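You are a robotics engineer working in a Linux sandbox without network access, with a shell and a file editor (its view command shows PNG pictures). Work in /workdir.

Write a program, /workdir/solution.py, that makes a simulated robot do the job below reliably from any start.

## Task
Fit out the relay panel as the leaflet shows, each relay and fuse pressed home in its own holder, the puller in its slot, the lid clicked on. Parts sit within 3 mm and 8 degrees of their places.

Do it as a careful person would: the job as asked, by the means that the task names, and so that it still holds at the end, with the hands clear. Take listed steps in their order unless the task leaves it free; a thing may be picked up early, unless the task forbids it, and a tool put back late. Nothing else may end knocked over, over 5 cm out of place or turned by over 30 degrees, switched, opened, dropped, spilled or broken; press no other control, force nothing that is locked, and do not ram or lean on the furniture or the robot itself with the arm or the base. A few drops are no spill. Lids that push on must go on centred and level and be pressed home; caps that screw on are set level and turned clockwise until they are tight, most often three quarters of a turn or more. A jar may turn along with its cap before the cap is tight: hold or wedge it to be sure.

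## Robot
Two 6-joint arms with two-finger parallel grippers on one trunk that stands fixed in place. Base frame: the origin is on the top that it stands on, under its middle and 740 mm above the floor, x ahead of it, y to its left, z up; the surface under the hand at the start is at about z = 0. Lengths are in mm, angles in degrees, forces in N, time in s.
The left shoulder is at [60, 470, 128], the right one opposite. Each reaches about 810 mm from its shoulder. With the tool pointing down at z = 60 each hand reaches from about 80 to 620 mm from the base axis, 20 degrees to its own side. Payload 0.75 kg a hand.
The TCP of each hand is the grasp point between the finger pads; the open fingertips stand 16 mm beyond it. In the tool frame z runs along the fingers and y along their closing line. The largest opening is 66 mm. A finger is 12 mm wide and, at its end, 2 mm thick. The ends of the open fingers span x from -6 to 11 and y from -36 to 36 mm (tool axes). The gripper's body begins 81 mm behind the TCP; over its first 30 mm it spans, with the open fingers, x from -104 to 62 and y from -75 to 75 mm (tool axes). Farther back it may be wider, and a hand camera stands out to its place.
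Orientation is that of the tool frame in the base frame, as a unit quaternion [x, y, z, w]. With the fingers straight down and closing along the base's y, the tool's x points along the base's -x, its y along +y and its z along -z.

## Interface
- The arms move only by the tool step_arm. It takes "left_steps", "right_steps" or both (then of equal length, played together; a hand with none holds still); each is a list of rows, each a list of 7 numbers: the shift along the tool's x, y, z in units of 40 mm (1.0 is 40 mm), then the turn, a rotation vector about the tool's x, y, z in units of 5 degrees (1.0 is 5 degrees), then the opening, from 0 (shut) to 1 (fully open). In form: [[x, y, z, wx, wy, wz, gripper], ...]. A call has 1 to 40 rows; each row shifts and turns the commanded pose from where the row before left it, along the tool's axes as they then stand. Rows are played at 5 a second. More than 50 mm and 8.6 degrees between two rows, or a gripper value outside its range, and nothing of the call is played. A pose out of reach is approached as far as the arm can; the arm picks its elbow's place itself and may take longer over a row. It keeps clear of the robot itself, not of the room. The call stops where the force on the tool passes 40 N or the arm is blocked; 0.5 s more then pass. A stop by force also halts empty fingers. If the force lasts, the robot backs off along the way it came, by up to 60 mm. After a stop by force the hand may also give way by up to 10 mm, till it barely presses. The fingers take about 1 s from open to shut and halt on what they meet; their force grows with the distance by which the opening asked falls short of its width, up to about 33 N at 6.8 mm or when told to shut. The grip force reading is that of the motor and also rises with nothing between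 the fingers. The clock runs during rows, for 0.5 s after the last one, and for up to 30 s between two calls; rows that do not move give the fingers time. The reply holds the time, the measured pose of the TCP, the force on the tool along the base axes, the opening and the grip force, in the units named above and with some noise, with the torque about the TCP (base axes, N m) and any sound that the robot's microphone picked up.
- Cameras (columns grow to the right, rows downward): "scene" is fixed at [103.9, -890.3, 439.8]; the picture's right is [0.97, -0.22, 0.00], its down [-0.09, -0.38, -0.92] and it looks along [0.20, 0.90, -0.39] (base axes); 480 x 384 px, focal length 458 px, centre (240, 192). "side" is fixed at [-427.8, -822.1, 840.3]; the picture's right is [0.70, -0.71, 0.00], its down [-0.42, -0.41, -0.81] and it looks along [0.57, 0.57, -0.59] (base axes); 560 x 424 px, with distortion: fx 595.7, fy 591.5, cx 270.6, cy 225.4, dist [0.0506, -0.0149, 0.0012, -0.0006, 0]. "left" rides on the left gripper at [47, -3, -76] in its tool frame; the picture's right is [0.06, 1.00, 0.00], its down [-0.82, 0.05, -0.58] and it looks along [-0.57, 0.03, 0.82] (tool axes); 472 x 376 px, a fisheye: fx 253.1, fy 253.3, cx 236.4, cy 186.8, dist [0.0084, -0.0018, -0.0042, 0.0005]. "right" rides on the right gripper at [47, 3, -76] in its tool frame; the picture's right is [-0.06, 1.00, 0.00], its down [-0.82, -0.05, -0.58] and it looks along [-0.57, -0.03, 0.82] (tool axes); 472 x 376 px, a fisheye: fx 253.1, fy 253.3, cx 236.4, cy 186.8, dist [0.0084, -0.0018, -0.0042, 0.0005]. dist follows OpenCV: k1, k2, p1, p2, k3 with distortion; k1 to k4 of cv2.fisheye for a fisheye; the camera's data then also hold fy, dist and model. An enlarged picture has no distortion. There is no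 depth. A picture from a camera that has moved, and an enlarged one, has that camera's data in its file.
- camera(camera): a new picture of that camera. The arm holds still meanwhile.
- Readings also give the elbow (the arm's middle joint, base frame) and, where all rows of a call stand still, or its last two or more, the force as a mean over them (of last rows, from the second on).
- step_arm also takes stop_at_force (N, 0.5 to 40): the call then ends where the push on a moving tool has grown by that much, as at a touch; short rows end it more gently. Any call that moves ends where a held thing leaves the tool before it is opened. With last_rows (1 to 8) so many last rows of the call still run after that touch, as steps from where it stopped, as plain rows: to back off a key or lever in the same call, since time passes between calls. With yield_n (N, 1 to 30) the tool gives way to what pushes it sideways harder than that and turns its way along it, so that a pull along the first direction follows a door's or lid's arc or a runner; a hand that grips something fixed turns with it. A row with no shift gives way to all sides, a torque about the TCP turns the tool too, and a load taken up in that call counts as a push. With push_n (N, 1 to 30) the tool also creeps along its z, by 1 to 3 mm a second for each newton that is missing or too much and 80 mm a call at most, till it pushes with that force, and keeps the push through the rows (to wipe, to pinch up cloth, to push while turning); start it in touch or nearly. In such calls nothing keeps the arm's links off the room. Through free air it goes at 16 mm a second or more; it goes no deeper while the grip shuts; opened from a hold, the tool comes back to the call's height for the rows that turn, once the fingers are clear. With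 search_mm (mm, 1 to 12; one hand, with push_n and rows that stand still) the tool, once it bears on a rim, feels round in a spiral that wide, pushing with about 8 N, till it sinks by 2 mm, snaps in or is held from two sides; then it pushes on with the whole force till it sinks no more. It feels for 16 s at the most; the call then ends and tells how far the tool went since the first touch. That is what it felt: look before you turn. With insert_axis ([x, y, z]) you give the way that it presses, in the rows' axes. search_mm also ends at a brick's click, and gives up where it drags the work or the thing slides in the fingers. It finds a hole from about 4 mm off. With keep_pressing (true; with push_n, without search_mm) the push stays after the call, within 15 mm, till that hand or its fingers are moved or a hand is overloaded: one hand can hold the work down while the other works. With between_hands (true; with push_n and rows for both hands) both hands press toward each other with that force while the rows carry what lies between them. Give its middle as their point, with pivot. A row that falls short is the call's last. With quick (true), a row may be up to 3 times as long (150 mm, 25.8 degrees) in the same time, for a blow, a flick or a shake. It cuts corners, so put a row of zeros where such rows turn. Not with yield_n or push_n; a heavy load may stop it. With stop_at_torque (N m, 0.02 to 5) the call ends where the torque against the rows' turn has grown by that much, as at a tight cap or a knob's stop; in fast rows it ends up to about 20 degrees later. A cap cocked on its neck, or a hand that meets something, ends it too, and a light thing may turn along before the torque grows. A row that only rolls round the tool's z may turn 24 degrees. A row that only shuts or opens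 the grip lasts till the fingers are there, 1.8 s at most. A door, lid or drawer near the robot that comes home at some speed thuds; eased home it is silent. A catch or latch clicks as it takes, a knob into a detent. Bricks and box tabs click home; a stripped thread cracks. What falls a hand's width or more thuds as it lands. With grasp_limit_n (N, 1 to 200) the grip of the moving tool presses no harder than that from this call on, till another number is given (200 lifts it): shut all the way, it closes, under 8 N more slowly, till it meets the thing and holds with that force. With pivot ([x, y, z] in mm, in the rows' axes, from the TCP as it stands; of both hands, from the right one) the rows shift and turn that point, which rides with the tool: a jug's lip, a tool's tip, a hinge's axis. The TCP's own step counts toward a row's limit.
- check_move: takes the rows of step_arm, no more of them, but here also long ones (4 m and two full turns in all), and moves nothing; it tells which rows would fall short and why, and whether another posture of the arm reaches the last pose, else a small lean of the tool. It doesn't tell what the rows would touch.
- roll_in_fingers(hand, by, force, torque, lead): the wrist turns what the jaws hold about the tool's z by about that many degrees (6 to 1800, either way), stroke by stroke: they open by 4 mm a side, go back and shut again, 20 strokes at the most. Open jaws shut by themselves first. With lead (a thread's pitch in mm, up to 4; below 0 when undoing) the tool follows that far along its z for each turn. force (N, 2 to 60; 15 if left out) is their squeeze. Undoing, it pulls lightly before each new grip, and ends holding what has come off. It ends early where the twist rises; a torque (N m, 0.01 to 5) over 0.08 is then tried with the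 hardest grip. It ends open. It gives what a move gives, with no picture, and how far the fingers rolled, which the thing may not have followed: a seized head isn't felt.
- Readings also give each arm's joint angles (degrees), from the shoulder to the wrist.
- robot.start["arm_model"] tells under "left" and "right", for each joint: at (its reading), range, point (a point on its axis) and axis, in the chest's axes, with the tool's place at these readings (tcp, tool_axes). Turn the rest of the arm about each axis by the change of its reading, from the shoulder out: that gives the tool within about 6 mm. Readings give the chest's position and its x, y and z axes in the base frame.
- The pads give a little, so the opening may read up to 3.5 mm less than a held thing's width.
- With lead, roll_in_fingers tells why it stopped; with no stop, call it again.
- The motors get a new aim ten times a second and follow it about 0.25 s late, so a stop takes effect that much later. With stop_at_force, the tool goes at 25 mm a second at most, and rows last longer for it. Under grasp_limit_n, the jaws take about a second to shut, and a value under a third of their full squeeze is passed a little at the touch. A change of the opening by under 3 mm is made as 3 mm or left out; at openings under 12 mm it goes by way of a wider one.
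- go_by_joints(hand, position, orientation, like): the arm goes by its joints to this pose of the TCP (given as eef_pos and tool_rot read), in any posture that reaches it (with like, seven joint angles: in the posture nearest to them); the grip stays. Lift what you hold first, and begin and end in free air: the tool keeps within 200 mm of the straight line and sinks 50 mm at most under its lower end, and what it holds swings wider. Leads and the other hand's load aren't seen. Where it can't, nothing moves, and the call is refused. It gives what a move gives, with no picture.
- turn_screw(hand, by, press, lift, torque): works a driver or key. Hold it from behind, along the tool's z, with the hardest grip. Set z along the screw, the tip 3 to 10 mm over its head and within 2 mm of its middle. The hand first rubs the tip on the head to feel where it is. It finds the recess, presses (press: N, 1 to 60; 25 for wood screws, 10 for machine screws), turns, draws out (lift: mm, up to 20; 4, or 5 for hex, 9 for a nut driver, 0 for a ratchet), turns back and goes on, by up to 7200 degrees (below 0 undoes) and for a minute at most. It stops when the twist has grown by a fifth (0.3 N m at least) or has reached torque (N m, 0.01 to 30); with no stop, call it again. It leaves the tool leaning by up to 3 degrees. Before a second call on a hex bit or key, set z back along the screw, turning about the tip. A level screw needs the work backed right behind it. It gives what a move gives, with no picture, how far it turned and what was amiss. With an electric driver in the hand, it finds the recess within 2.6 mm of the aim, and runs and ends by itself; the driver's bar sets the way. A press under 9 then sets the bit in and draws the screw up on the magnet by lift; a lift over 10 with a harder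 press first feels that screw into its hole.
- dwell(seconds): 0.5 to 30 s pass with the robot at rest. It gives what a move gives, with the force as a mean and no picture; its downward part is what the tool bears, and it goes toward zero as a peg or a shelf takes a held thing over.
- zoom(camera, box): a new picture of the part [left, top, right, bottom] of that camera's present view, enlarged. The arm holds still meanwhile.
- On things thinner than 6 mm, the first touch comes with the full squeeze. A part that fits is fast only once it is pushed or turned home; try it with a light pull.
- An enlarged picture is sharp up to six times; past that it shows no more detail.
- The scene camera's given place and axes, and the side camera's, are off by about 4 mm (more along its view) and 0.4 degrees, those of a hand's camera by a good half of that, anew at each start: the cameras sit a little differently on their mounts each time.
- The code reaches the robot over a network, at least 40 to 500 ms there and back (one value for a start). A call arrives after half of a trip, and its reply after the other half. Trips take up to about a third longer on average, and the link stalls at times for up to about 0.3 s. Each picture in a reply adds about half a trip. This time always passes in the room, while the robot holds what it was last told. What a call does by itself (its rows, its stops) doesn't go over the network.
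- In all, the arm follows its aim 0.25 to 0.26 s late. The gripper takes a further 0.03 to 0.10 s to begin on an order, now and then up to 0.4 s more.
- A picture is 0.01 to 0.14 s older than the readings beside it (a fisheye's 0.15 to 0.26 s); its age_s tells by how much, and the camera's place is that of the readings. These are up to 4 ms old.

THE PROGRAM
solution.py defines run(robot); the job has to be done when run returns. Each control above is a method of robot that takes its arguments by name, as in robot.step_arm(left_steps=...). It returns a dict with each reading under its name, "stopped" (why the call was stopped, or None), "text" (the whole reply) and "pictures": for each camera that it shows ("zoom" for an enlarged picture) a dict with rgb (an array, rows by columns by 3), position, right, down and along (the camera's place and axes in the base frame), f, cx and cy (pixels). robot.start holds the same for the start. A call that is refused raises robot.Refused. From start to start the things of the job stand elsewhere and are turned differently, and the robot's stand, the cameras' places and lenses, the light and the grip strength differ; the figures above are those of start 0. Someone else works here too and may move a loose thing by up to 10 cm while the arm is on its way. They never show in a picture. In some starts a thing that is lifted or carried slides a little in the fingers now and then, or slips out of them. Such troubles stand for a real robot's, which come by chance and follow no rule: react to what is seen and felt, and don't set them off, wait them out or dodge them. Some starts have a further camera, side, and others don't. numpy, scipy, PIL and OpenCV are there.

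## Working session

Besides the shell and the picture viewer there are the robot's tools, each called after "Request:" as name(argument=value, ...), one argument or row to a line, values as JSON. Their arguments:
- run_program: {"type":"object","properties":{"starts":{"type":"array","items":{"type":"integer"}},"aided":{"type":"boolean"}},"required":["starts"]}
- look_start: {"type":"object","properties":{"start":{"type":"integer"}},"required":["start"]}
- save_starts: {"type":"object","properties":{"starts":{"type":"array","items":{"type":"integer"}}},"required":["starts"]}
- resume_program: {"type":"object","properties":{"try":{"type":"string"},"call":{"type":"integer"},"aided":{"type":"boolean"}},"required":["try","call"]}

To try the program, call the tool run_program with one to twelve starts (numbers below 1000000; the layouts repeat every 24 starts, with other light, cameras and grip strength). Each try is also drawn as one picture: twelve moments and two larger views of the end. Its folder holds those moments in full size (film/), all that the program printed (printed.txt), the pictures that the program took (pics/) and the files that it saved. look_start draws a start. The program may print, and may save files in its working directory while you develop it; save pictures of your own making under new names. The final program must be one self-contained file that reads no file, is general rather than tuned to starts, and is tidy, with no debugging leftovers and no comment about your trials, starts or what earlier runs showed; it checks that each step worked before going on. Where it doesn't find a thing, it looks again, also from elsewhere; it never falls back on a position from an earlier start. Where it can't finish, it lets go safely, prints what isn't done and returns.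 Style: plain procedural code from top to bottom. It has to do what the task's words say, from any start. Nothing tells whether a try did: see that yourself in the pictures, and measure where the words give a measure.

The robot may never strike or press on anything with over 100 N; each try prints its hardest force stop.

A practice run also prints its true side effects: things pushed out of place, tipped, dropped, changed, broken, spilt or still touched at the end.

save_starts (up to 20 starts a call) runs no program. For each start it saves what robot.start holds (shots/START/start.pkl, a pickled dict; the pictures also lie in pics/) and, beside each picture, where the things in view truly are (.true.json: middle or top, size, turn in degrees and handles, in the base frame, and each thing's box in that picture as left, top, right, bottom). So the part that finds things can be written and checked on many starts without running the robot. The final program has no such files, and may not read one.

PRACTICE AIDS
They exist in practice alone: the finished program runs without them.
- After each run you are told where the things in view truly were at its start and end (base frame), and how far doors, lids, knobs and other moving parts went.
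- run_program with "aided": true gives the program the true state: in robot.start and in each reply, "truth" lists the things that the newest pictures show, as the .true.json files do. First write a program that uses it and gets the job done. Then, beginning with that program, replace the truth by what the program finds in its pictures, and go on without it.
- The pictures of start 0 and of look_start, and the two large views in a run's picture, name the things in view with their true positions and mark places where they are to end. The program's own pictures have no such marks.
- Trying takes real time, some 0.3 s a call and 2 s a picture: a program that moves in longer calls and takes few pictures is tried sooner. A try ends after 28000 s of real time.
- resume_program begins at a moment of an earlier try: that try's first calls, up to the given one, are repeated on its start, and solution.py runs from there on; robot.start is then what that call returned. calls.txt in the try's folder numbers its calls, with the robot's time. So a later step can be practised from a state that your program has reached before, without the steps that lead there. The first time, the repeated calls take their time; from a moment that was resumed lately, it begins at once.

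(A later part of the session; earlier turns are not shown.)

Request:
run_program(
  starts=[0,3],
)

```text
start 0: the program ran to its end; ended at 1149 s after 1037 calls; force stops 0; side effects: panel fuse is still touched; picture: runs/027_start0/film.png
truly, at the start (base frame, mm): fuse puller middle [253.0, 169.0, 22.0], turned -90.0 degrees; black relay middle [113.0, -308.0, 14.0], turned 94.0 degrees; yellow relay middle [329.0, -166.0, 20.0], turned -77.0 degrees; grey relay middle [150.0, 24.0, 14.0], turned 129.0 degrees; small brown relay middle [443.0, -183.0, 8.0], turned -4.0 degrees; small blue relay middle [378.0, -448.0, 8.0], turned -29.0 degrees; large blue fuse middle [412.0, -346.0, 4.0], turned -99.0 degrees; large orange fuse middle [163.0, -374.0, 4.0], turned -78.0 degrees; large red fuse middle [375.0, -227.0, 4.0], turned 143.0 degrees; large green fuse middle [399.0, -100.0, 4.0], turned -52.0 degrees; small orange fuse middle [279.0, 383.0, 3.0], turned -108.0 degrees; small red fuse middle [122.0, 339.0, 3.0], turned -132.0 degrees; small blue fuse middle [420.0, 13.0, 3.0], turned 62.0 degrees; small yellow fuse middle [107.0, 131.0, 3.0], turned 59.0 degrees; small red fuse middle [172.0, -122.0, 3.0], turned -139.0 degrees; small green fuse middle [454.0, -97.0, 3.0], turned 70.0 degrees
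truly, at the end (base frame, mm): fuse puller middle [253.0, 169.0, 22.0], turned -90.0 degrees; black relay middle [113.0, -308.0, 14.0], turned 94.0 degrees; yellow relay middle [329.0, -166.0, 20.0], turned -77.0 degrees; grey relay middle [150.0, 24.0, 14.0], turned 129.0 degrees; small brown relay middle [461.0, -398.0, 8.0], turned 33.0 degrees; small blue relay middle [378.0, -448.0, 8.0], turned -29.0 degrees; large blue fuse middle [412.0, -346.0, 4.0], turned -99.0 degrees; large orange fuse middle [163.0, -374.0, 4.0], turned -78.0 degrees; large red fuse middle [375.0, -227.0, 4.0], turned 143.0 degrees; large green fuse middle [399.0, -100.0, 4.0], turned -52.0 degrees; small orange fuse middle [279.0, 383.0, 3.0], turned -108.0 degrees; small blue fuse middle [420.0, 13.0, 3.0], turned 62.0 degrees; small yellow fuse middle [254.0, -16.0, 86.0], turned 1.0 degrees; small red fuse middle [172.0, -122.0, 3.0], turned -139.0 degrees; small green fuse middle [454.0, -97.0, 3.0], turned 70.0 degrees; small white fuse middle [182.0, 158.0, 3.0], turned 8.0 degrees
calls 1037 clock 1148 real 1252 cpu 55

start 3: the program ran to its end; ended at 1187 s after 868 calls; force stops 0; side effects: panel fuse is still touched; picture: runs/027_start3/film.png
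truly, at the start (base frame, mm): fuse puller middle [288.0, 249.0, 22.0], turned -83.0 degrees; black relay middle [438.0, -85.0, 14.0], turned 7.0 degrees; yellow relay middle [404.0, -244.0, 14.0], turned -152.0 degrees; grey relay middle [122.0, -255.0, 14.0], turned -12.0 degrees; small brown relay middle [463.0, -212.0, 8.0], turned -73.0 degrees; small blue relay middle [139.0, -330.0, 8.0], turned -116.0 degrees; large blue fuse middle [368.0, -118.0, 4.0], turned 131.0 degrees; large orange fuse middle [175.0, 20.0, 4.0], turned 81.0 degrees; large red fuse middle [149.0, -134.0, 4.0], turned 146.0 degrees; large green fuse middle [335.0, -321.0, 4.0], turned -11.0 degrees; small orange fuse middle [34.0, 236.0, 3.0], turned 103.0 degrees; small red fuse middle [443.0, 112.0, 3.0], turned -32.0 degrees; small blue fuse middle [107.0, 163.0, 3.0], turned -80.0 degrees; small yellow fuse middle [100.0, 239.0, 3.0], turned 119.0 degrees; small red fuse middle [161.0, 130.0, 3.0], turned 94.0 degrees; small green fuse middle [446.0, 51.0, 3.0], turned -82.0 degrees
truly, at the end (base frame, mm): fuse puller middle [288.0, 249.0, 22.0], turned -83.0 degrees; black relay middle [438.0, -85.0, 14.0], turned 7.0 degrees; yellow relay middle [404.0, -244.0, 14.0], turned -152.0 degrees; grey relay middle [122.0, -255.0, 14.0], turned -12.0 degrees; small brown relay middle [438.0, -375.0, 8.0], turned 3.0 degrees; large blue fuse middle [368.0, -118.0, 4.0], turned 131.0 degrees; large orange fuse middle [175.0, 20.0, 4.0], turned 81.0 degrees; large red fuse middle [149.0, -134.0, 4.0], turned 146.0 degrees; large green fuse middle [335.0, -321.0, 4.0], turned -11.0 degrees; small orange fuse middle [34.0, 236.0, 3.0], turned 103.0 degrees; small red fuse middle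 [443.0, 112.0, 3.0], turned -32.0 degrees; small blue fuse middle [409.0, 293.0, 3.0], turned -7.0 degrees; small yellow fuse middle [256.0, 83.0, 87.0], turned -1.0 degrees; small red fuse middle [161.0, 130.0, 3.0], turned 94.0 degrees; small green fuse middle [446.0, 51.0, 3.0], turned -82.0 degrees; small white fuse middle [373.0, 522.0, 3.0], turned 117.0 degrees
calls 868 clock 1187 real 1175 cpu 49
```

```bash
cd /workdir; ls runs | tail -8; grep -e ' T ' -e TRIALS runs/027_start*/trace.txt | cut -c1-700; wc -l dev/src/*
```

```text
025_start0
025_start3
025_start5
026_start0
026_start3
026_start7
027_start0
027_start3
runs/027_start0/trace.txt:102/209 TRIALS left small blue fuse [ 0.  -0.6 -0.8]
runs/027_start0/trace.txt:149/259 T (0, 0) hov [-0.7, -0.6, -0.6, 0] touch [0.1, -0.7, 0.8, 5] [1.0, 0.4, 6.2, 4.4, -0.4, -0.8] [0.4, 0.7, 1.3, 6] [0.4, 0.7, 1.4, 6] [0.3, 1.0, 1.4, 6] [0.4, 1.2, 1.5, 6] push [1.5, 8] [1.6, 11] end [0.6, 1.4, 1.6, 11] [1.2, 0.4, 5.9, -1.4, -0.5, -0.8]
runs/027_start0/trace.txt:199/304 T (0, 1.2) hov [-3.1, 3.4, -0.2, 0] touch [2.1, -0.9, -0.2, 8] [2.8, -1.6, 6.8, 1.2, -0.4, -0.4] [1.6, 0.2, 0.1, 7] [1.7, 0.2, 0.2, 8] [0.6, 1.5, 0.6, 8] [0.4, 0.2, 0.9, 9] push [0.9, 9] [1.1, 11] end [0.4, -0.0, 1.1, 11] [0.7, -1.5, 6.2, -0.3, -0.3, -0.1]
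runs/027_start0/trace.txt:231/335 T (0, -1.2) hov [0.1, -1.1, -1.5, 2] touch [0.3, -1.8, -0.1, 5] [1.0, -3.1, 7.2, 1.0, -0.1, 0.1] [-0.1, -1.0, -0.5, 4] [0.2, -1.1, -0.1, 4] [-0.5, -1.0, 0.9, 7] [-0.5, -1.1, 0.0, 6] push [1.0, 7] [1.6, 11] [2.6, 12] end [-0.3, -1.0, 2.6, 12] [0.7, -0.2, 3.0, 5.1, -0.5, 0.1]
runs/027_start0/trace.txt:265/367 T (1.8, 0) hov [1.9, 0.2, -1.6, 1] touch [1.8, -2.0, 0.0, 6] [2.5, -2.8, 7.1, 1.1, -0.1, 0.4] [1.7, 0.0, -0.2, 6] [1.9, -0.0, -0.4, 4] [1.7, 0.5, -0.2, 3] [1.8, -0.8, -0.0, 8] push [-0.1, 6] [-0.3, 8] [-0.3, 7] [-0.3, 12] end [1.4, 0.5, -0.3, 12] [1.7, -1.8, 7.1, -3.1, -0.2, 0.4]
runs/027_start0/trace.txt:302/402 T (-1.8, 0) hov [-1.4, 0.3, -1.1, 2] touch [-0.8, -3.5, -0.1, 7] [0.1, -0.8, 7.3, 14.2, 0.2, 0.1] [-1.1, -3.4, 0.0, 8] [-1.2, -3.5, 0.0, 7] [-2.2, -3.6, -0.0, 7] [-2.5, -3.7, -0.0, 6] push [0.3, 10] [0.4, 11] [0.2, 8] [0.5, 15] end [-2.7, -3.9, 0.5, 15] [-2.3, -0.9, 7.2, 14.6, 0.2, 0.6]
runs/027_start0/trace.txt:343/440 T (0, 0) hov [0.5, 0.0, -0.1, 0] touch [0.8, -0.1, 0.5, 5] [1.5, 0.2, 6.5, 4.7, -0.3, 0.2] [0.1, 0.3, -0.9, 1] [-0.2, -0.8, -1.4, 1] [-2.2, -0.6, -1.1, 0] [-2.2, -1.1, -2.1, 1] push [-0.7, 2] [0.4, 6] [1.0, 8] [1.9, 11] [3.0, 11] [4.3, 15] end [-1.3, -0.1, 4.3, 15] [-0.7, -0.2, 2.9, 4.0, -0.5, 0.4]
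runs/027_start0/trace.txt:381/475 T (1.2, 1.2) hov [0.6, 0.8, 0.2, 2] touch [0.3, 0.7, 0.5, 5] [1.1, 0.2, 6.2, 2.6, 0.0, 0.3] [-0.5, 1.7, -0.8, 2] [-0.5, 1.6, -0.4, 3] [-1.4, 1.8, 1.1, 5] [-1.2, 1.6, 0.5, 4] push [1.5, 8] [1.5, 8] [1.6, 10] [2.8, 11] [4.4, 14] end [-1.0, 2.0, 4.4, 14] [-0.8, -2.3, 3.4, -9.6, 0.1, 0.2]
runs/027_start0/trace.txt:413/505 T (-1.2, -1.2) hov [-1.3, -1.1, -0.2, 1] touch [-1.3, -1.7, -0.2, 6] [-0.3, -3.1, 6.7, -2.4, -0.3, 0.1] [-1.5, -1.7, -0.2, 8] [-1.2, -1.8, -0.2, 9] [-1.9, -1.5, -0.0, 8] [-2.0, -1.5, -0.0, 8] push [0.0, 11] [0.0, 12] end [-1.9, -1.5, 0.0, 12] [-1.3, -2.2, 6.6, 2.4, -0.3, 0.5]
runs/027_start0/trace.txt:470/590 TRIALS right small brown relay [-0.   0.6 -0.8]
runs/027_start0/trace.txt:505/627 T (0, 0) hov [-0.8, 1.3, 1.4, 3] touch [-1.1, 1.3, 1.5, 5] [-0.1, 0.3, 8.6, 2.3, -0.6, -1.1] [-1.8, 0.6, 2.3, 4] push [2.2, 6] [3.2, 8] [4.2, 11] end [-2.0, 0.4, 4.2, 11] [-0.7, 0.2, 6.0, 4.1, -0.5, -0.8]
runs/027_start0/trace.txt:548/664 T (0, 1.2) hov [-1.5, 2.3, -0.2, 0] touch [-2.7, 2.2, 0.9, 6] [-1.4, 0.1, 9.2, -0.2, 0.7, -0.5] [-2.7, 2.0, 1.0, 7] [-2.5, 2.1, 1.2, 6] [-2.2, 1.9, 2.0, 6] push [2.3, 5] [3.0, 8] [4.1, 8] end [-2.1, 1.9, 4.1, 8] [-0.9, 1.1, 5.7, 2.2, 0.7, -0.1]
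runs/027_start0/trace.txt:586/699 T (0, -1.2) hov [0.7, -1.3, 0.4, 1] touch [-1.4, -2.5, 0.1, 5] [-0.1, -4.3, 9.7, -0.1, 0.2, -0.3] [-1.9, -2.4, 0.0, 6] [-2.0, -2.5, 0.1, 6] [-2.6, -2.6, 0.3, 6] [-2.9, -2.5, 0.4, 7] push [0.4, 10] [0.3, 10] [0.4, 14] end [-3.0, -2.4, 0.4, 14] [-1.9, -4.1, 9.8, -0.1, 0.1, -0.3]
runs/027_start0/trace.txt:617/729 T (1.8, 0) hov [2.2, 0.1, 0.1, 2] touch [2.0, -0.5, 0.1, 5] [3.4, -2.3, 9.9, -0.4, -0.2, 0.4] [1.8, -0.9, 0.2, 4] [1.7, -1.0, 0.2, 6] [-1.0, -2.7, 0.1, 6] [-1.1, -2.5, 0.1, 6] push [0.1, 7] [0.1, 10] [-0.0, 13] end [-1.1, -2.1, -0.0, 13] [0.8, -3.0, 10.1, 2.7, 0.1, -0.1]
runs/027_start0/trace.txt:651/761 T (-1.8, 0) hov [-1.6, -0.0, -0.4, 1] touch [-1.4, -0.8, -0.3, 5] [-0.0, -2.5, 9.7, -0.8, -0.1, -0.4] [-1.7, -1.1, -0.3, 4] [-1.5, -0.9, -0.2, 6] [-2.4, -1.1, -0.1, 5] [-2.5, -1.4, 0.0, 7] push [-0.0, 10] [-0.0, 10] [-0.1, 14] end [-2.8, -1.3, -0.1, 14] [-1.1, -3.0, 9.9, -0.1, 0.0, -1.0]
runs/027_start0/trace.txt:695/798 T (0, 0) hov [-1.2, 1.2, 1.2, 1] touch [-1.4, -0.4, 1.3, 5] [-0.2, 0.1, 8.4, 5.8, -0.3, -1.6] [-1.4, -2.8, 1.7, 4] [-1.4, -3.3, 1.9, 4] push [1.9, 7] [2.3, 8] [3.4, 9] [3.8, 14] end [-0.9, -3.2, 3.8, 14] [0.4, 0.3, 6.7, 12.7, 0.7, -1.7]
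runs/027_start0/trace.txt:725/827 T (1.2, 1.2) hov [1.8, 1.1, -0.9, 2] touch [1.9, 1.2, 0.2, 5] [3.4, -0.5, 10.0, -0.2, -0.4, 0.3] [1.3, 1.8, 0.1, 5] [1.1, 1.5, 0.2, 3] [-0.5, 1.8, 0.7, 6] [-0.9, 1.7, 1.2, 3] push [1.3, 6] [1.3, 7] [2.0, 7] [3.7, 10] end [-0.9, 1.9, 3.7, 10] [0.8, 0.0, 6.6, 0.7, -0.5, -0.2]
runs/027_start0/trace.txt:760/860 T (-1.2, -1.2) hov [-1.7, -1.2, -0.5, 1] touch [-1.9, -1.8, 0.3, 6] [-0.7, -3.6, 9.9, 0.0, 0.8, -0.2] [-1.9, -2.0, 0.4, 7] [-1.5, -1.7, 0.4, 7] [-2.6, -2.7, 0.3, 10] [-2.5, -2.5, 0.5, 8] push [0.4, 11] [0.4, 12] end [-2.6, -2.5, 0.4, 12] [-1.2, -4.5, 9.9, -0.7, 0.7, -0.2]
runs/027_start0/trace.txt:811/932 TRIALS left small yellow fuse [ 0.  -0.7 -0.7]
runs/027_start0/trace.txt:853/983 T (0, 0) hov [-0.6, 0.8, -0.6, -1] touch [2.6, 1.0, 0.2, 5] [3.0, -0.5, 6.5, -1.2, 0.2, -0.2] [2.6, 0.5, 0.2, 2] [2.3, -1.4, 0.6, 4] [2.1, -0.9, 0.4, 2] [2.1, -0.6, 0.4, 2] push [0.4, 5] [0.4, 11] [0.4, 11] [0.5, 15] end [2.0, -0.7, 0.5, 15] [2.6, -1.5, 6.5, 0.6, -0.1, -0.6]
runs/027_start0/trace.txt:902/1026 T (0, 1.2) hov [-1.2, 0.9, -0.6, 0] touch [2.2, 3.5, 0.5, 6] [3.3, 0.6, 7.2, -5.4, -0.2, -0.2] [2.2, 1.3, 0.7, 5] [2.1, 1.0, 0.7, 4] [2.2, 1.2, 0.8, 4] [2.1, 1.3, 0.7, 4] push [0.7, 7] [0.7, 10] [0.8, 14] end [2.2, 1.4, 0.8, 14] [3.2, -2.7, 7.4, -10.4, -0.5, -0.1]
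runs/027_start0/trace.txt:939/1060 T (0, -1.2) hov [0.3, -2.1, -2.3, 7] touch [0.2, -2.0, -2.3, 8] [1.6, -1.7, 6.6, 2.7, -1.3, 0.8] [-0.3, 1.1, -2.0, 6] [-0.3, 1.1, -1.9, 7] [-0.6, 4.5, -1.0, 7] [-0.5, 4.1, -1.0, 6] push [-0.7, 9] [0.3, 10] [0.4, 15] end [-0.3, 4.4, 0.4, 15] [0.5, -0.2, 4.1, -12.2, -0.9, 0.2]
runs/027_start0/trace.txt:970/1089 T (1.8, 0) hov [1.5, -0.1, -1.8, 2] touch [1.5, 0.2, -0.1, 5] [2.2, -1.0, 6.4, -6.1, -0.3, 0.3] [0.9, 1.3, -0.0, 5] [0.9, 1.3, 0.3, 3] [0.3, 1.4, 0.6, 6] [0.3, 1.4, 0.4, 5] push [0.6, 7] [0.7, 7] [0.7, 11] end [0.3, 1.4, 0.7, 11] [1.1, 0.2, 5.2, -5.9, -0.4, 0.3]
runs/027_start0/trace.txt:1025/1136 T (-1.8, 0) hov [-0.5, -0.7, 0.3, 3] touch [-0.6, -0.0, 0.4, 5] [0.4, -0.5, 5.7, -11.1, -1.3, 0.9] [-2.0, 2.6, 0.9, 5] [-2.0, 2.5, 0.5, 5] [-2.5, 3.4, 0.8, 4] [-2.6, 3.4, 0.9, 6] push [1.0, 6] [1.3, 9] [1.2, 9] [2.1, 12] end [-2.1, 4.6, 2.1, 12] [-1.0, -0.1, 5.5, -25.2, -1.4, 0.9]
runs/027_start3/trace.txt:106/233 TRIALS left small blue fuse [-0.  -0.6 -0.8]
runs/027_start3/trace.txt:141/277 T (0, 0) hov [-1.2, 0.9, 0.4, 1] touch [0.1, 0.1, 1.1, 5] [-0.5, -0.0, 5.8, 3.6, 0.5, -0.5] [1.5, -1.7, 1.8, 3] push [1.7, 6] [1.8, 8] [2.0, 9] [3.2, 11] end [1.5, -2.1, 3.2, 11] [0.5, 0.9, 4.2, 13.8, 0.1, -0.5]
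runs/027_start3/trace.txt:188/330 T (0, 1.2) hov [-0.9, 1.0, -0.2, 0] touch [1.2, 0.9, 0.7, 5] [0.1, -0.0, 5.8, 0.4, -0.2, -0.3] [2.2, -0.8, 0.5, 5] [2.6, -1.7, 0.7, 5] [2.6, -1.9, 0.7, 4] [2.5, -2.1, 0.7, 5] push [0.7, 7] [1.5, 10] [1.8, 11] [3.2, 11] end [2.0, -1.8, 3.2, 11] [0.4, 0.9, 4.0, 12.7, -0.6, -0.1]
runs/027_start3/trace.txt:232/380 T (0, -1.2) hov [-1.2, -0.4, 0.6, 8] touch [-1.0, -1.0, 0.4, 9] [-2.0, -0.9, 6.6, 3.5, -0.7, -0.9] [0.4, -3.9, 0.9, 8] [0.7, -4.2, 1.0, 8] [0.9, -4.1, 1.0, 5] [1.0, -3.6, 2.0, 4] push [2.1, 6] [2.3, 6] [2.7, 9] [3.1, 11] [3.8, 15] end [1.1, -3.0, 3.8, 15] [-0.5, 0.9, 4.5, 17.4, -0.7, -0.4]
runs/027_start3/trace.txt:278/432 T (1.8, 0) hov [2.3, 0.9, 0.0, 2] touch [2.4, 0.8, 0.0, 7] [1.5, -0.6, 6.8, 0.4, -0.0, 0.6] [2.6, -3.0, 0.8, 4] [2.5, -3.2, 1.2, 5] [2.1, -3.1, 1.5, 4] [1.7, -3.3, 1.3, 5] push [1.4, 8] [2.0, 7] [2.7, 10] [2.8, 16] end [1.3, -3.2, 2.8, 16] [0.5, 2.8, 6.5, 27.4, 0.1, 0.5]
runs/027_start3/trace.txt:366/573 TRIALS right small brown relay [ 0.   0.6 -0.8]
runs/027_start3/trace.txt:401/617 T (0, 0) hov [0.2, 0.6, 1.7, 2] touch [-0.0, 0.4, 1.8, 6] [-1.0, 0.3, 9.1, 4.1, -0.2, -0.5] [-0.3, -1.5, 1.9, 5] push [2.0, 6] [3.0, 6] [5.3, 8] end [0.1, -1.7, 5.3, 8] [-0.8, 0.1, 5.8, 7.9, -0.0, -0.3]
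runs/027_start3/trace.txt:441/660 T (0, 1.2) hov [0.6, 1.3, 1.3, 1] touch [-0.2, 1.5, 2.0, 5] [-1.0, 0.1, 8.7, 0.2, 0.6, -0.1] [-0.1, 0.8, 2.2, 7] push [2.4, 8] [2.4, 10] [5.2, 9] end [0.1, 0.7, 5.2, 9] [-0.8, 0.1, 5.5, 1.6, 0.6, -0.0]
runs/027_start3/trace.txt:472/699 T (0, -1.2) hov [-0.2, -1.0, -0.5, 3] touch [0.0, -1.6, 1.1, 5] [-1.0, -2.9, 9.7, -0.4, 0.4, -0.6] [-0.2, -1.7, 0.9, 5] [-0.1, -1.8, 0.9, 4] [-0.1, -2.0, 0.8, 4] [-0.4, -2.8, 1.1, 5] push [1.0, 8] [1.2, 11] [1.1, 11] end [-0.3, -2.5, 1.1, 11] [-0.8, -2.9, 9.6, 1.0, 0.6, -1.1]
runs/027_start3/trace.txt:513/743 T (1.8, 0) hov [0.3, 1.1, 2.2, 3] touch [0.1, 0.4, 2.4, 4] [-0.4, 0.3, 8.4, 4.3, 0.1, -1.1] [0.1, -1.3, 2.8, 4] push [2.9, 7] [3.4, 4] [4.2, 8] end [0.6, -2.6, 4.2, 8] [-0.2, 0.2, 6.9, 9.4, 0.6, -1.4]
runs/027_start3/trace.txt:544/780 T (-1.8, 0) hov [-2.0, 0.4, 1.3, 2] touch [-2.1, 0.3, 1.3, 6] [-2.4, -0.8, 9.9, 0.6, 0.3, -0.6] [-2.2, -0.7, 1.1, 8] [-2.3, -0.8, 1.2, 9] [-2.6, -1.0, 1.1, 5] [-2.6, -1.1, 1.1, 7] push [1.2, 8] [1.3, 8] [1.3, 12] end [-2.8, -1.1, 1.3, 12] [-3.3, -0.7, 9.9, 3.5, 0.7, -0.8]
runs/027_start3/trace.txt:584/847 TRIALS left small yellow fuse [-0.  -0.6 -0.8]
runs/027_start3/trace.txt:620/899 T (0, 0) hov [-0.7, -0.2, -0.3, 2] touch [0.6, 0.0, 0.7, 6] [-0.1, -0.1, 5.9, 2.8, 0.2, -0.3] [1.8, -1.0, 1.2, 4] [1.9, -1.2, 1.1, 6] [1.9, -1.1, 1.2, 5] [2.1, -1.2, 1.0, 6] push [1.0, 6] [1.0, 8] [1.9, 11] [3.3, 15] end [2.0, -1.3, 3.3, 15] [0.9, 4.6, 5.1, 23.8, -0.1, -0.3]
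runs/027_start3/trace.txt:657/939 T (0, 1.2) hov [-0.5, 1.6, -0.8, 2] touch [1.0, 2.1, 0.4, 6] [0.6, -1.0, 6.5, -6.7, -0.3, -0.2] [1.7, 2.2, 1.7, 8] push [1.8, 9] [1.9, 7] [1.9, 10] [2.8, 8] [4.0, 14] end [1.6, 3.0, 4.0, 14] [0.7, 0.1, 3.5, -3.5, -0.3, 0.1]
runs/027_start3/trace.txt:690/977 T (0, -1.2) hov [-0.2, -2.3, -3.1, 8] touch [-0.2, -2.4, -3.1, 10] [-1.3, -3.3, 9.8, -0.9, -0.2, -0.4] [-0.8, -0.0, 0.0, 5] [0.8, 0.3, 1.2, 6] [0.8, 0.5, 1.4, 3] [0.8, 0.4, 1.2, 2] push [1.1, 5] [1.3, 8] [2.5, 9] [3.3, 13] end [0.9, 0.7, 3.3, 13] [-0.3, -1.8, 3.6, -4.8, -0.3, -0.3]
runs/027_start3/trace.txt:723/1016 T (1.8, 0) hov [2.1, -0.2, -1.2, 2] touch [2.1, -0.1, 0.6, 7] [1.1, -1.7, 6.1, -0.4, -0.3, 0.4] [2.1, -0.3, 0.6, 3] [2.1, -0.3, 0.7, 6] [2.0, -0.2, 0.9, 7] [2.1, -0.3, 0.9, 4] push [0.9, 6] [1.1, 9] [2.5, 11] [3.2, 15] end [1.9, -0.0, 3.2, 15] [0.5, -0.7, 3.2, 2.6, -0.3, 0.3]
runs/027_start3/trace.txt:755/1053 T (-1.8, 0) hov [-1.6, 0.3, -1.1, 2] touch [-1.4, -0.2, -0.1, 7] [-2.1, -1.8, 7.1, -2.1, -0.3, -0.5] [-1.3, -0.2, -0.1, 8] [-1.0, -0.3, -0.1, 7] [-0.9, -0.1, -0.0, 6] [-1.1, -0.3, -0.0, 6] push [-0.0, 10] [0.1, 13] end [-0.8, -0.1, 0.1, 13] [-1.7, -1.8, 7.0, -2.2, -0.4, -0.3]
runs/027_start3/trace.txt:787/1090 T (0, 0) hov [-0.5, -0.1, -1.3, 1] touch [0.1, -1.4, -0.4, 9] [-0.9, -2.1, 6.7, 1.5, -0.4, -0.0] [0.2, -1.8, -0.4, 6] [0.2, -1.7, -0.4, 7] [-0.3, -0.4, -0.1, 8] [-0.0, -1.0, -0.1, 8] push [-0.1, 9] [-0.1, 13] end [0.2, -1.2, -0.1, 13] [-1.0, -1.9, 6.8, 1.5, -0.5, 0.0]
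runs/027_start3/trace.txt:828/1138 T (1.2, 1.2) hov [1.9, 1.1, -0.9, 1] touch [1.3, 1.2, 0.6, 7] [0.4, -0.2, 5.7, -1.8, -0.1, 0.1] [1.3, 1.2, 0.7, 3] [1.4, 1.1, 0.6, 4] [0.0, 1.6, 0.3, 6] [0.1, 1.4, 0.5, 5] push [0.7, 8] [0.8, 10] [1.7, 10] [3.2, 12] end [0.7, 2.1, 3.2, 12] [-0.5, -0.4, 3.7, -5.6, -0.4, 0.1]
runs/027_start3/trace.txt:858/1173 T (-1.2, -1.2) hov [-1.6, -2.2, -3.3, 8] touch [-1.4, -2.2, -3.2, 9] [-2.2, -3.5, 9.9, -5.3, -0.3, 0.1] [-1.4, -1.4, -0.1, 4] [-1.3, -1.5, -0.1, 3] [-2.0, -0.8, -0.3, 1] [-1.9, 0.4, -0.0, 3] push [-0.1, 7] [-0.1, 10] [0.0, 13] end [-1.6, -0.1, 0.0, 13] [-2.4, -1.1, 6.8, -3.4, -0.3, -0.1]
  155 dev/src/10_geom.py
  197 dev/src/20_arm.py
  155 dev/src/30_panel.py
   59 dev/src/35_kinds.py
  205 dev/src/40_room.py
  189 dev/src/50_survey.py
  237 dev/src/55_fit.py
  188 dev/src/60_look.py
  171 dev/src/65_plan.py
  301 dev/src/70_insert.py
   71 dev/src/90_main.py
 1928 total
```

```bash
cd /workdir/dev; cat e20.py; cat devlog.py; cat build.py
```

```text
LIMIT = 1700
def seen(hand, part, goal, watched):
    old = part["in_hand"]; s0 = say; globals()['say'] = lambda *a: None
    m, error = inspect(hand, part, watched); globals()['say'] = s0
    P = error @ tool_at(hand) @ part["in_hand"]; rel = inv(goal) @ P; tip = -KINDS[part["kind"]]["blades"][3] * UP
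    new = part["in_hand"]; part["in_hand"] = old
    return np.r_[(apply(rel, tip) - tip), turn_of(rel)].round(1).tolist()
def wiggle(hand, frame, wide, thin, period=8):
    base = ARM[hand]["command"]; k = np.arange(1, period + 1) / period
    return play(hand, [shifted(base, frame[:3, :3] @ [wide * min(1, 4 * s), thin * np.sin(2 * np.pi * s), 0]) for s in k])
def trials(hand, part, goal):
    kind = part["kind"]; size = KINDS[kind]; way = size["way"]; T = goal @ inv(part["in_hand"]); above = shifted(T, UP * (way + 12))
    if not (travel(hand, shifted(T, UP * (way + 38)), part) and go_line(hand, above, 8, rest=2)): return False
    watched = watch(other_than(hand), middle_of(kind, above @ part["in_hand"]), [above, T])
    for aside in ((0, 0), (0, 1.2), (0, -1.2), (1.8, 0), (-1.8, 0), (0, 0), (1.2, 1.2), (-1.2, -1.2)):
        if not holding(hand, part): return False
        merit, error = inspect(hand, part, watched)
        aim = inv(error) @ goal; T = aim @ inv(part["in_hand"]); A = aim @ twist([*aside, 0, 0, 0, 0]) @ inv(part["in_hand"])
        if merit < .35 or setting_cost(hand, kind, shifted(aim, UP), part["in_hand"], obstacles(part)) == np.inf: break
        tip = apply(part["in_hand"], -size["blades"][3] * UP)
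        st = lambda: [*(miss(hand, T, tip) @ goal[:3, :3])[:2].round(1).tolist(), round(float(way - miss(hand, T, tip)[2]), 1), int(round(ARM[hand]["force"][2]))]
        depth = lambda: way - miss(hand, T, tip)[2]
        go_line(hand, shifted(A, UP * (way + 7)), 3); creep(hand, A, tip, way + 1.3, np.abs(goal[:2, :2]) @ [0.7, 0.45], 1.5)
        o = ['T', aside, 'hov', st()]
        for _ in range(14):
            nudge(hand, A, tip, 1.2)
            if ARM[hand]["force"][2] > 4.5 or depth() > 2.2: break
        o += ['touch', st(), seen(hand, part, goal, watched)]
        for wide in (0, 3, -6, 3):
            if depth() > (1.8 if kind != 'mini' else 1.5): break
            wiggle(hand, goal, wide, 3.0); o += [st()]
        H = shifted(A, miss(hand, A, tip) * [1, 1, 0]); gained = 0; o += ['push']
        for _ in range(8):
            if depth() > 3.5 or ARM[hand]["force"][2] > 11: break
            before = depth(); nudge(hand, H, tip, gained, pressing(hand, ARM[hand]["q"], tip, 2.5)); gained = max(depth() - before, 0); o += [st()[2:]]
        o += ['end', st(), seen(hand, part, goal, watched)]
        say(*o)
        ease_off(hand)
        here = tool_at(hand); follow(hand, line_path(hand, here, shifted(here, 16 * UP), 3), rest=2)
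        if depth() > -3: follow(hand, line_path(hand, tool_at(hand), shifted(here, 26 * UP), 3), rest=2)
    go_line(hand, shifted(above, 26 * UP)); return False
def main(robot):
    wake_arms(robot); draw_panel()
    PARTS[:] = [dict(name=name, kind=kind, colour=colour_of(name), place=None, pose=None) for name, kind, *_ in HOLDERS + [("lid", "lid")]]
    get_bearings()
    class Next(BaseException): pass
    for name, index in (("small blue fuse", 16), ("small brown relay", 3), ("small yellow fuse", 12)):
        def once(hand, part, goal):
            say('TRIALS', hand, name, tool_turn and (goal @ inv(part['in_hand']))[:3, 2].round(1)); trials(hand, part, goal); put_aside(hand, part, index); raise Next()
        globals()['set_in'] = once; mark(index)
        try: fit(name, index)
        except Next: pass

import pickle, time, os, traceback
np.set_printoptions(precision=1, suppress=True, linewidth=200)
LIMIT = 5400
class Late(BaseException): pass
class Proxy:
    def __init__(s, robot):
        s.r = robot; s.start = robot.start; s.Refused = robot.Refused; s.log = []; s.n = 0; s.clock = 0; s.t0 = time.time()
    def __getattr__(s, name):
        f = getattr(s.r, name)
        def call(**kw):
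            s.n += 1
            if time.time() - s.t0 > LIMIT: raise Late()
            r = f(**kw)
            s.log.append(dict(n=s.n, name=name, kw=kw, r={k: v for k, v in r.items() if k != 'pictures'}))
            s.last = r; s.clock = r.get('clock', s.clock)
            if r.get('stopped') or 'out of reach' in r['text']: say('STOP', list(kw)[0], r.get('stopped'), r['text'][:150].replace('\n',' '))
            for l in r['text'].split('\n'):
                if 'sound' in l or 'heard' in l: say('SOUND', l)
            return r
        return call
KEEP = []
def say(*a):
    r = LINK['robot']; open('trace.txt', 'a').write(' '.join([f'{r.n}/{r.clock:.0f}'] + [f'{x:.2f}' if isinstance(x, (float, np.floating)) else str(x) for x in a]) + '\n')
def keep(name, **kw):
    for p in kw.get('pics', []) + ([kw['pic']] if 'pic' in kw else []):
        if 'jpg' not in p: p['jpg'] = cv2.imencode('.jpg', p['rgb'], [1, 95])[1]
    slim = lambda p: {k: v for k, v in p.items() if k != 'rgb'}
    if 'pics' in kw: kw['pics'] = [slim(p) for p in kw['pics']]
    if 'pic' in kw: kw['pic'] = slim(kw['pic'])
    with open('keep.pkl', 'ab') as f: pickle.dump(dict(name=name, n=LINK['robot'].n, **kw), f)
def state(): return pickle.loads(pickle.dumps(dict(ARM=ARM, PANEL={k: v for k, v in PANEL.items() if k not in ('marks', 'whole', 'sights')}, ROOM=ROOM, PARTS=PARTS, MAP={k: v.astype(np.float16) if k in ('colours', 'edges') else v for k, v in MAP.items()})))
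def mark(index):
    say('=====', index, HOLDERS[index][0] if index is not None else 'lid'); keep('mark', index=index, st=state())
def restore(st):
    draw_panel()
    for k, v in st.items():
        if k == 'PARTS': PARTS[:] = v
        else: globals()[k].update({a: b.astype(np.float32) if getattr(b, 'dtype', 0) == np.float16 else b for a, b in v.items()})
def kept(folder):
    with open(folder + '/keep.pkl', 'rb') as f:
        while True:
            try: yield pickle.load(f)
            except EOFError: return
def resume_at(robot, folder, index):
    LINK.update(robot=robot, heard=[]); restore([k for k in kept('/workdir/runs/' + folder) if k['name'] == 'mark' and k['index'] == index][0]['st']); note(robot.start)
    for h in HANDS: resync(h)
real_fit = fit
def fit(name, index):
    try: return real_fit(name, index)
    except Exception:
        say('CRASH', traceback.format_exc()[-700:]); LINK['crashes'] = LINK.get('crashes', 0) + 1
        if LINK['crashes'] > 3: raise
        for h in HANDS:
            resync(h)
            if ARM[h]['grip'] < .01: set_grip(h, 40)
            go_line(h, shifted(tool_at(h), 40 * UP))
real_run = run
def run(robot):
    p = Proxy(robot); t = time.time(); c = time.process_time()
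    try: globals().get('main', real_run)(p)
    except Late: print('late')
    except Exception: print(traceback.format_exc()[-100:]); say('CRASH', traceback.format_exc()[-900:])
    finally:
        pickle.dump(dict(log=p.log), open('log.pkl', 'wb'))
        print('calls', p.n, 'clock', round(p.clock), 'real', round(time.time() - t), 'cpu', round(time.process_time() - c))
import sys,glob,os
d=os.path.dirname(os.path.abspath(__file__))
src=''.join(open(f).read() for f in sorted(glob.glob(d+'/src/*.py')))
clean=''.join(l for l in src.splitlines(True) if not l.rstrip().endswith('# dev'))
open(d+'/lib.py','w').write(clean)
if len(sys.argv)>1:
    open(d+'/../solution.py','w').write(clean if sys.argv[1]=='final' else src+''.join(open(d+'/'+f).read() for f in sys.argv[1:]))
```

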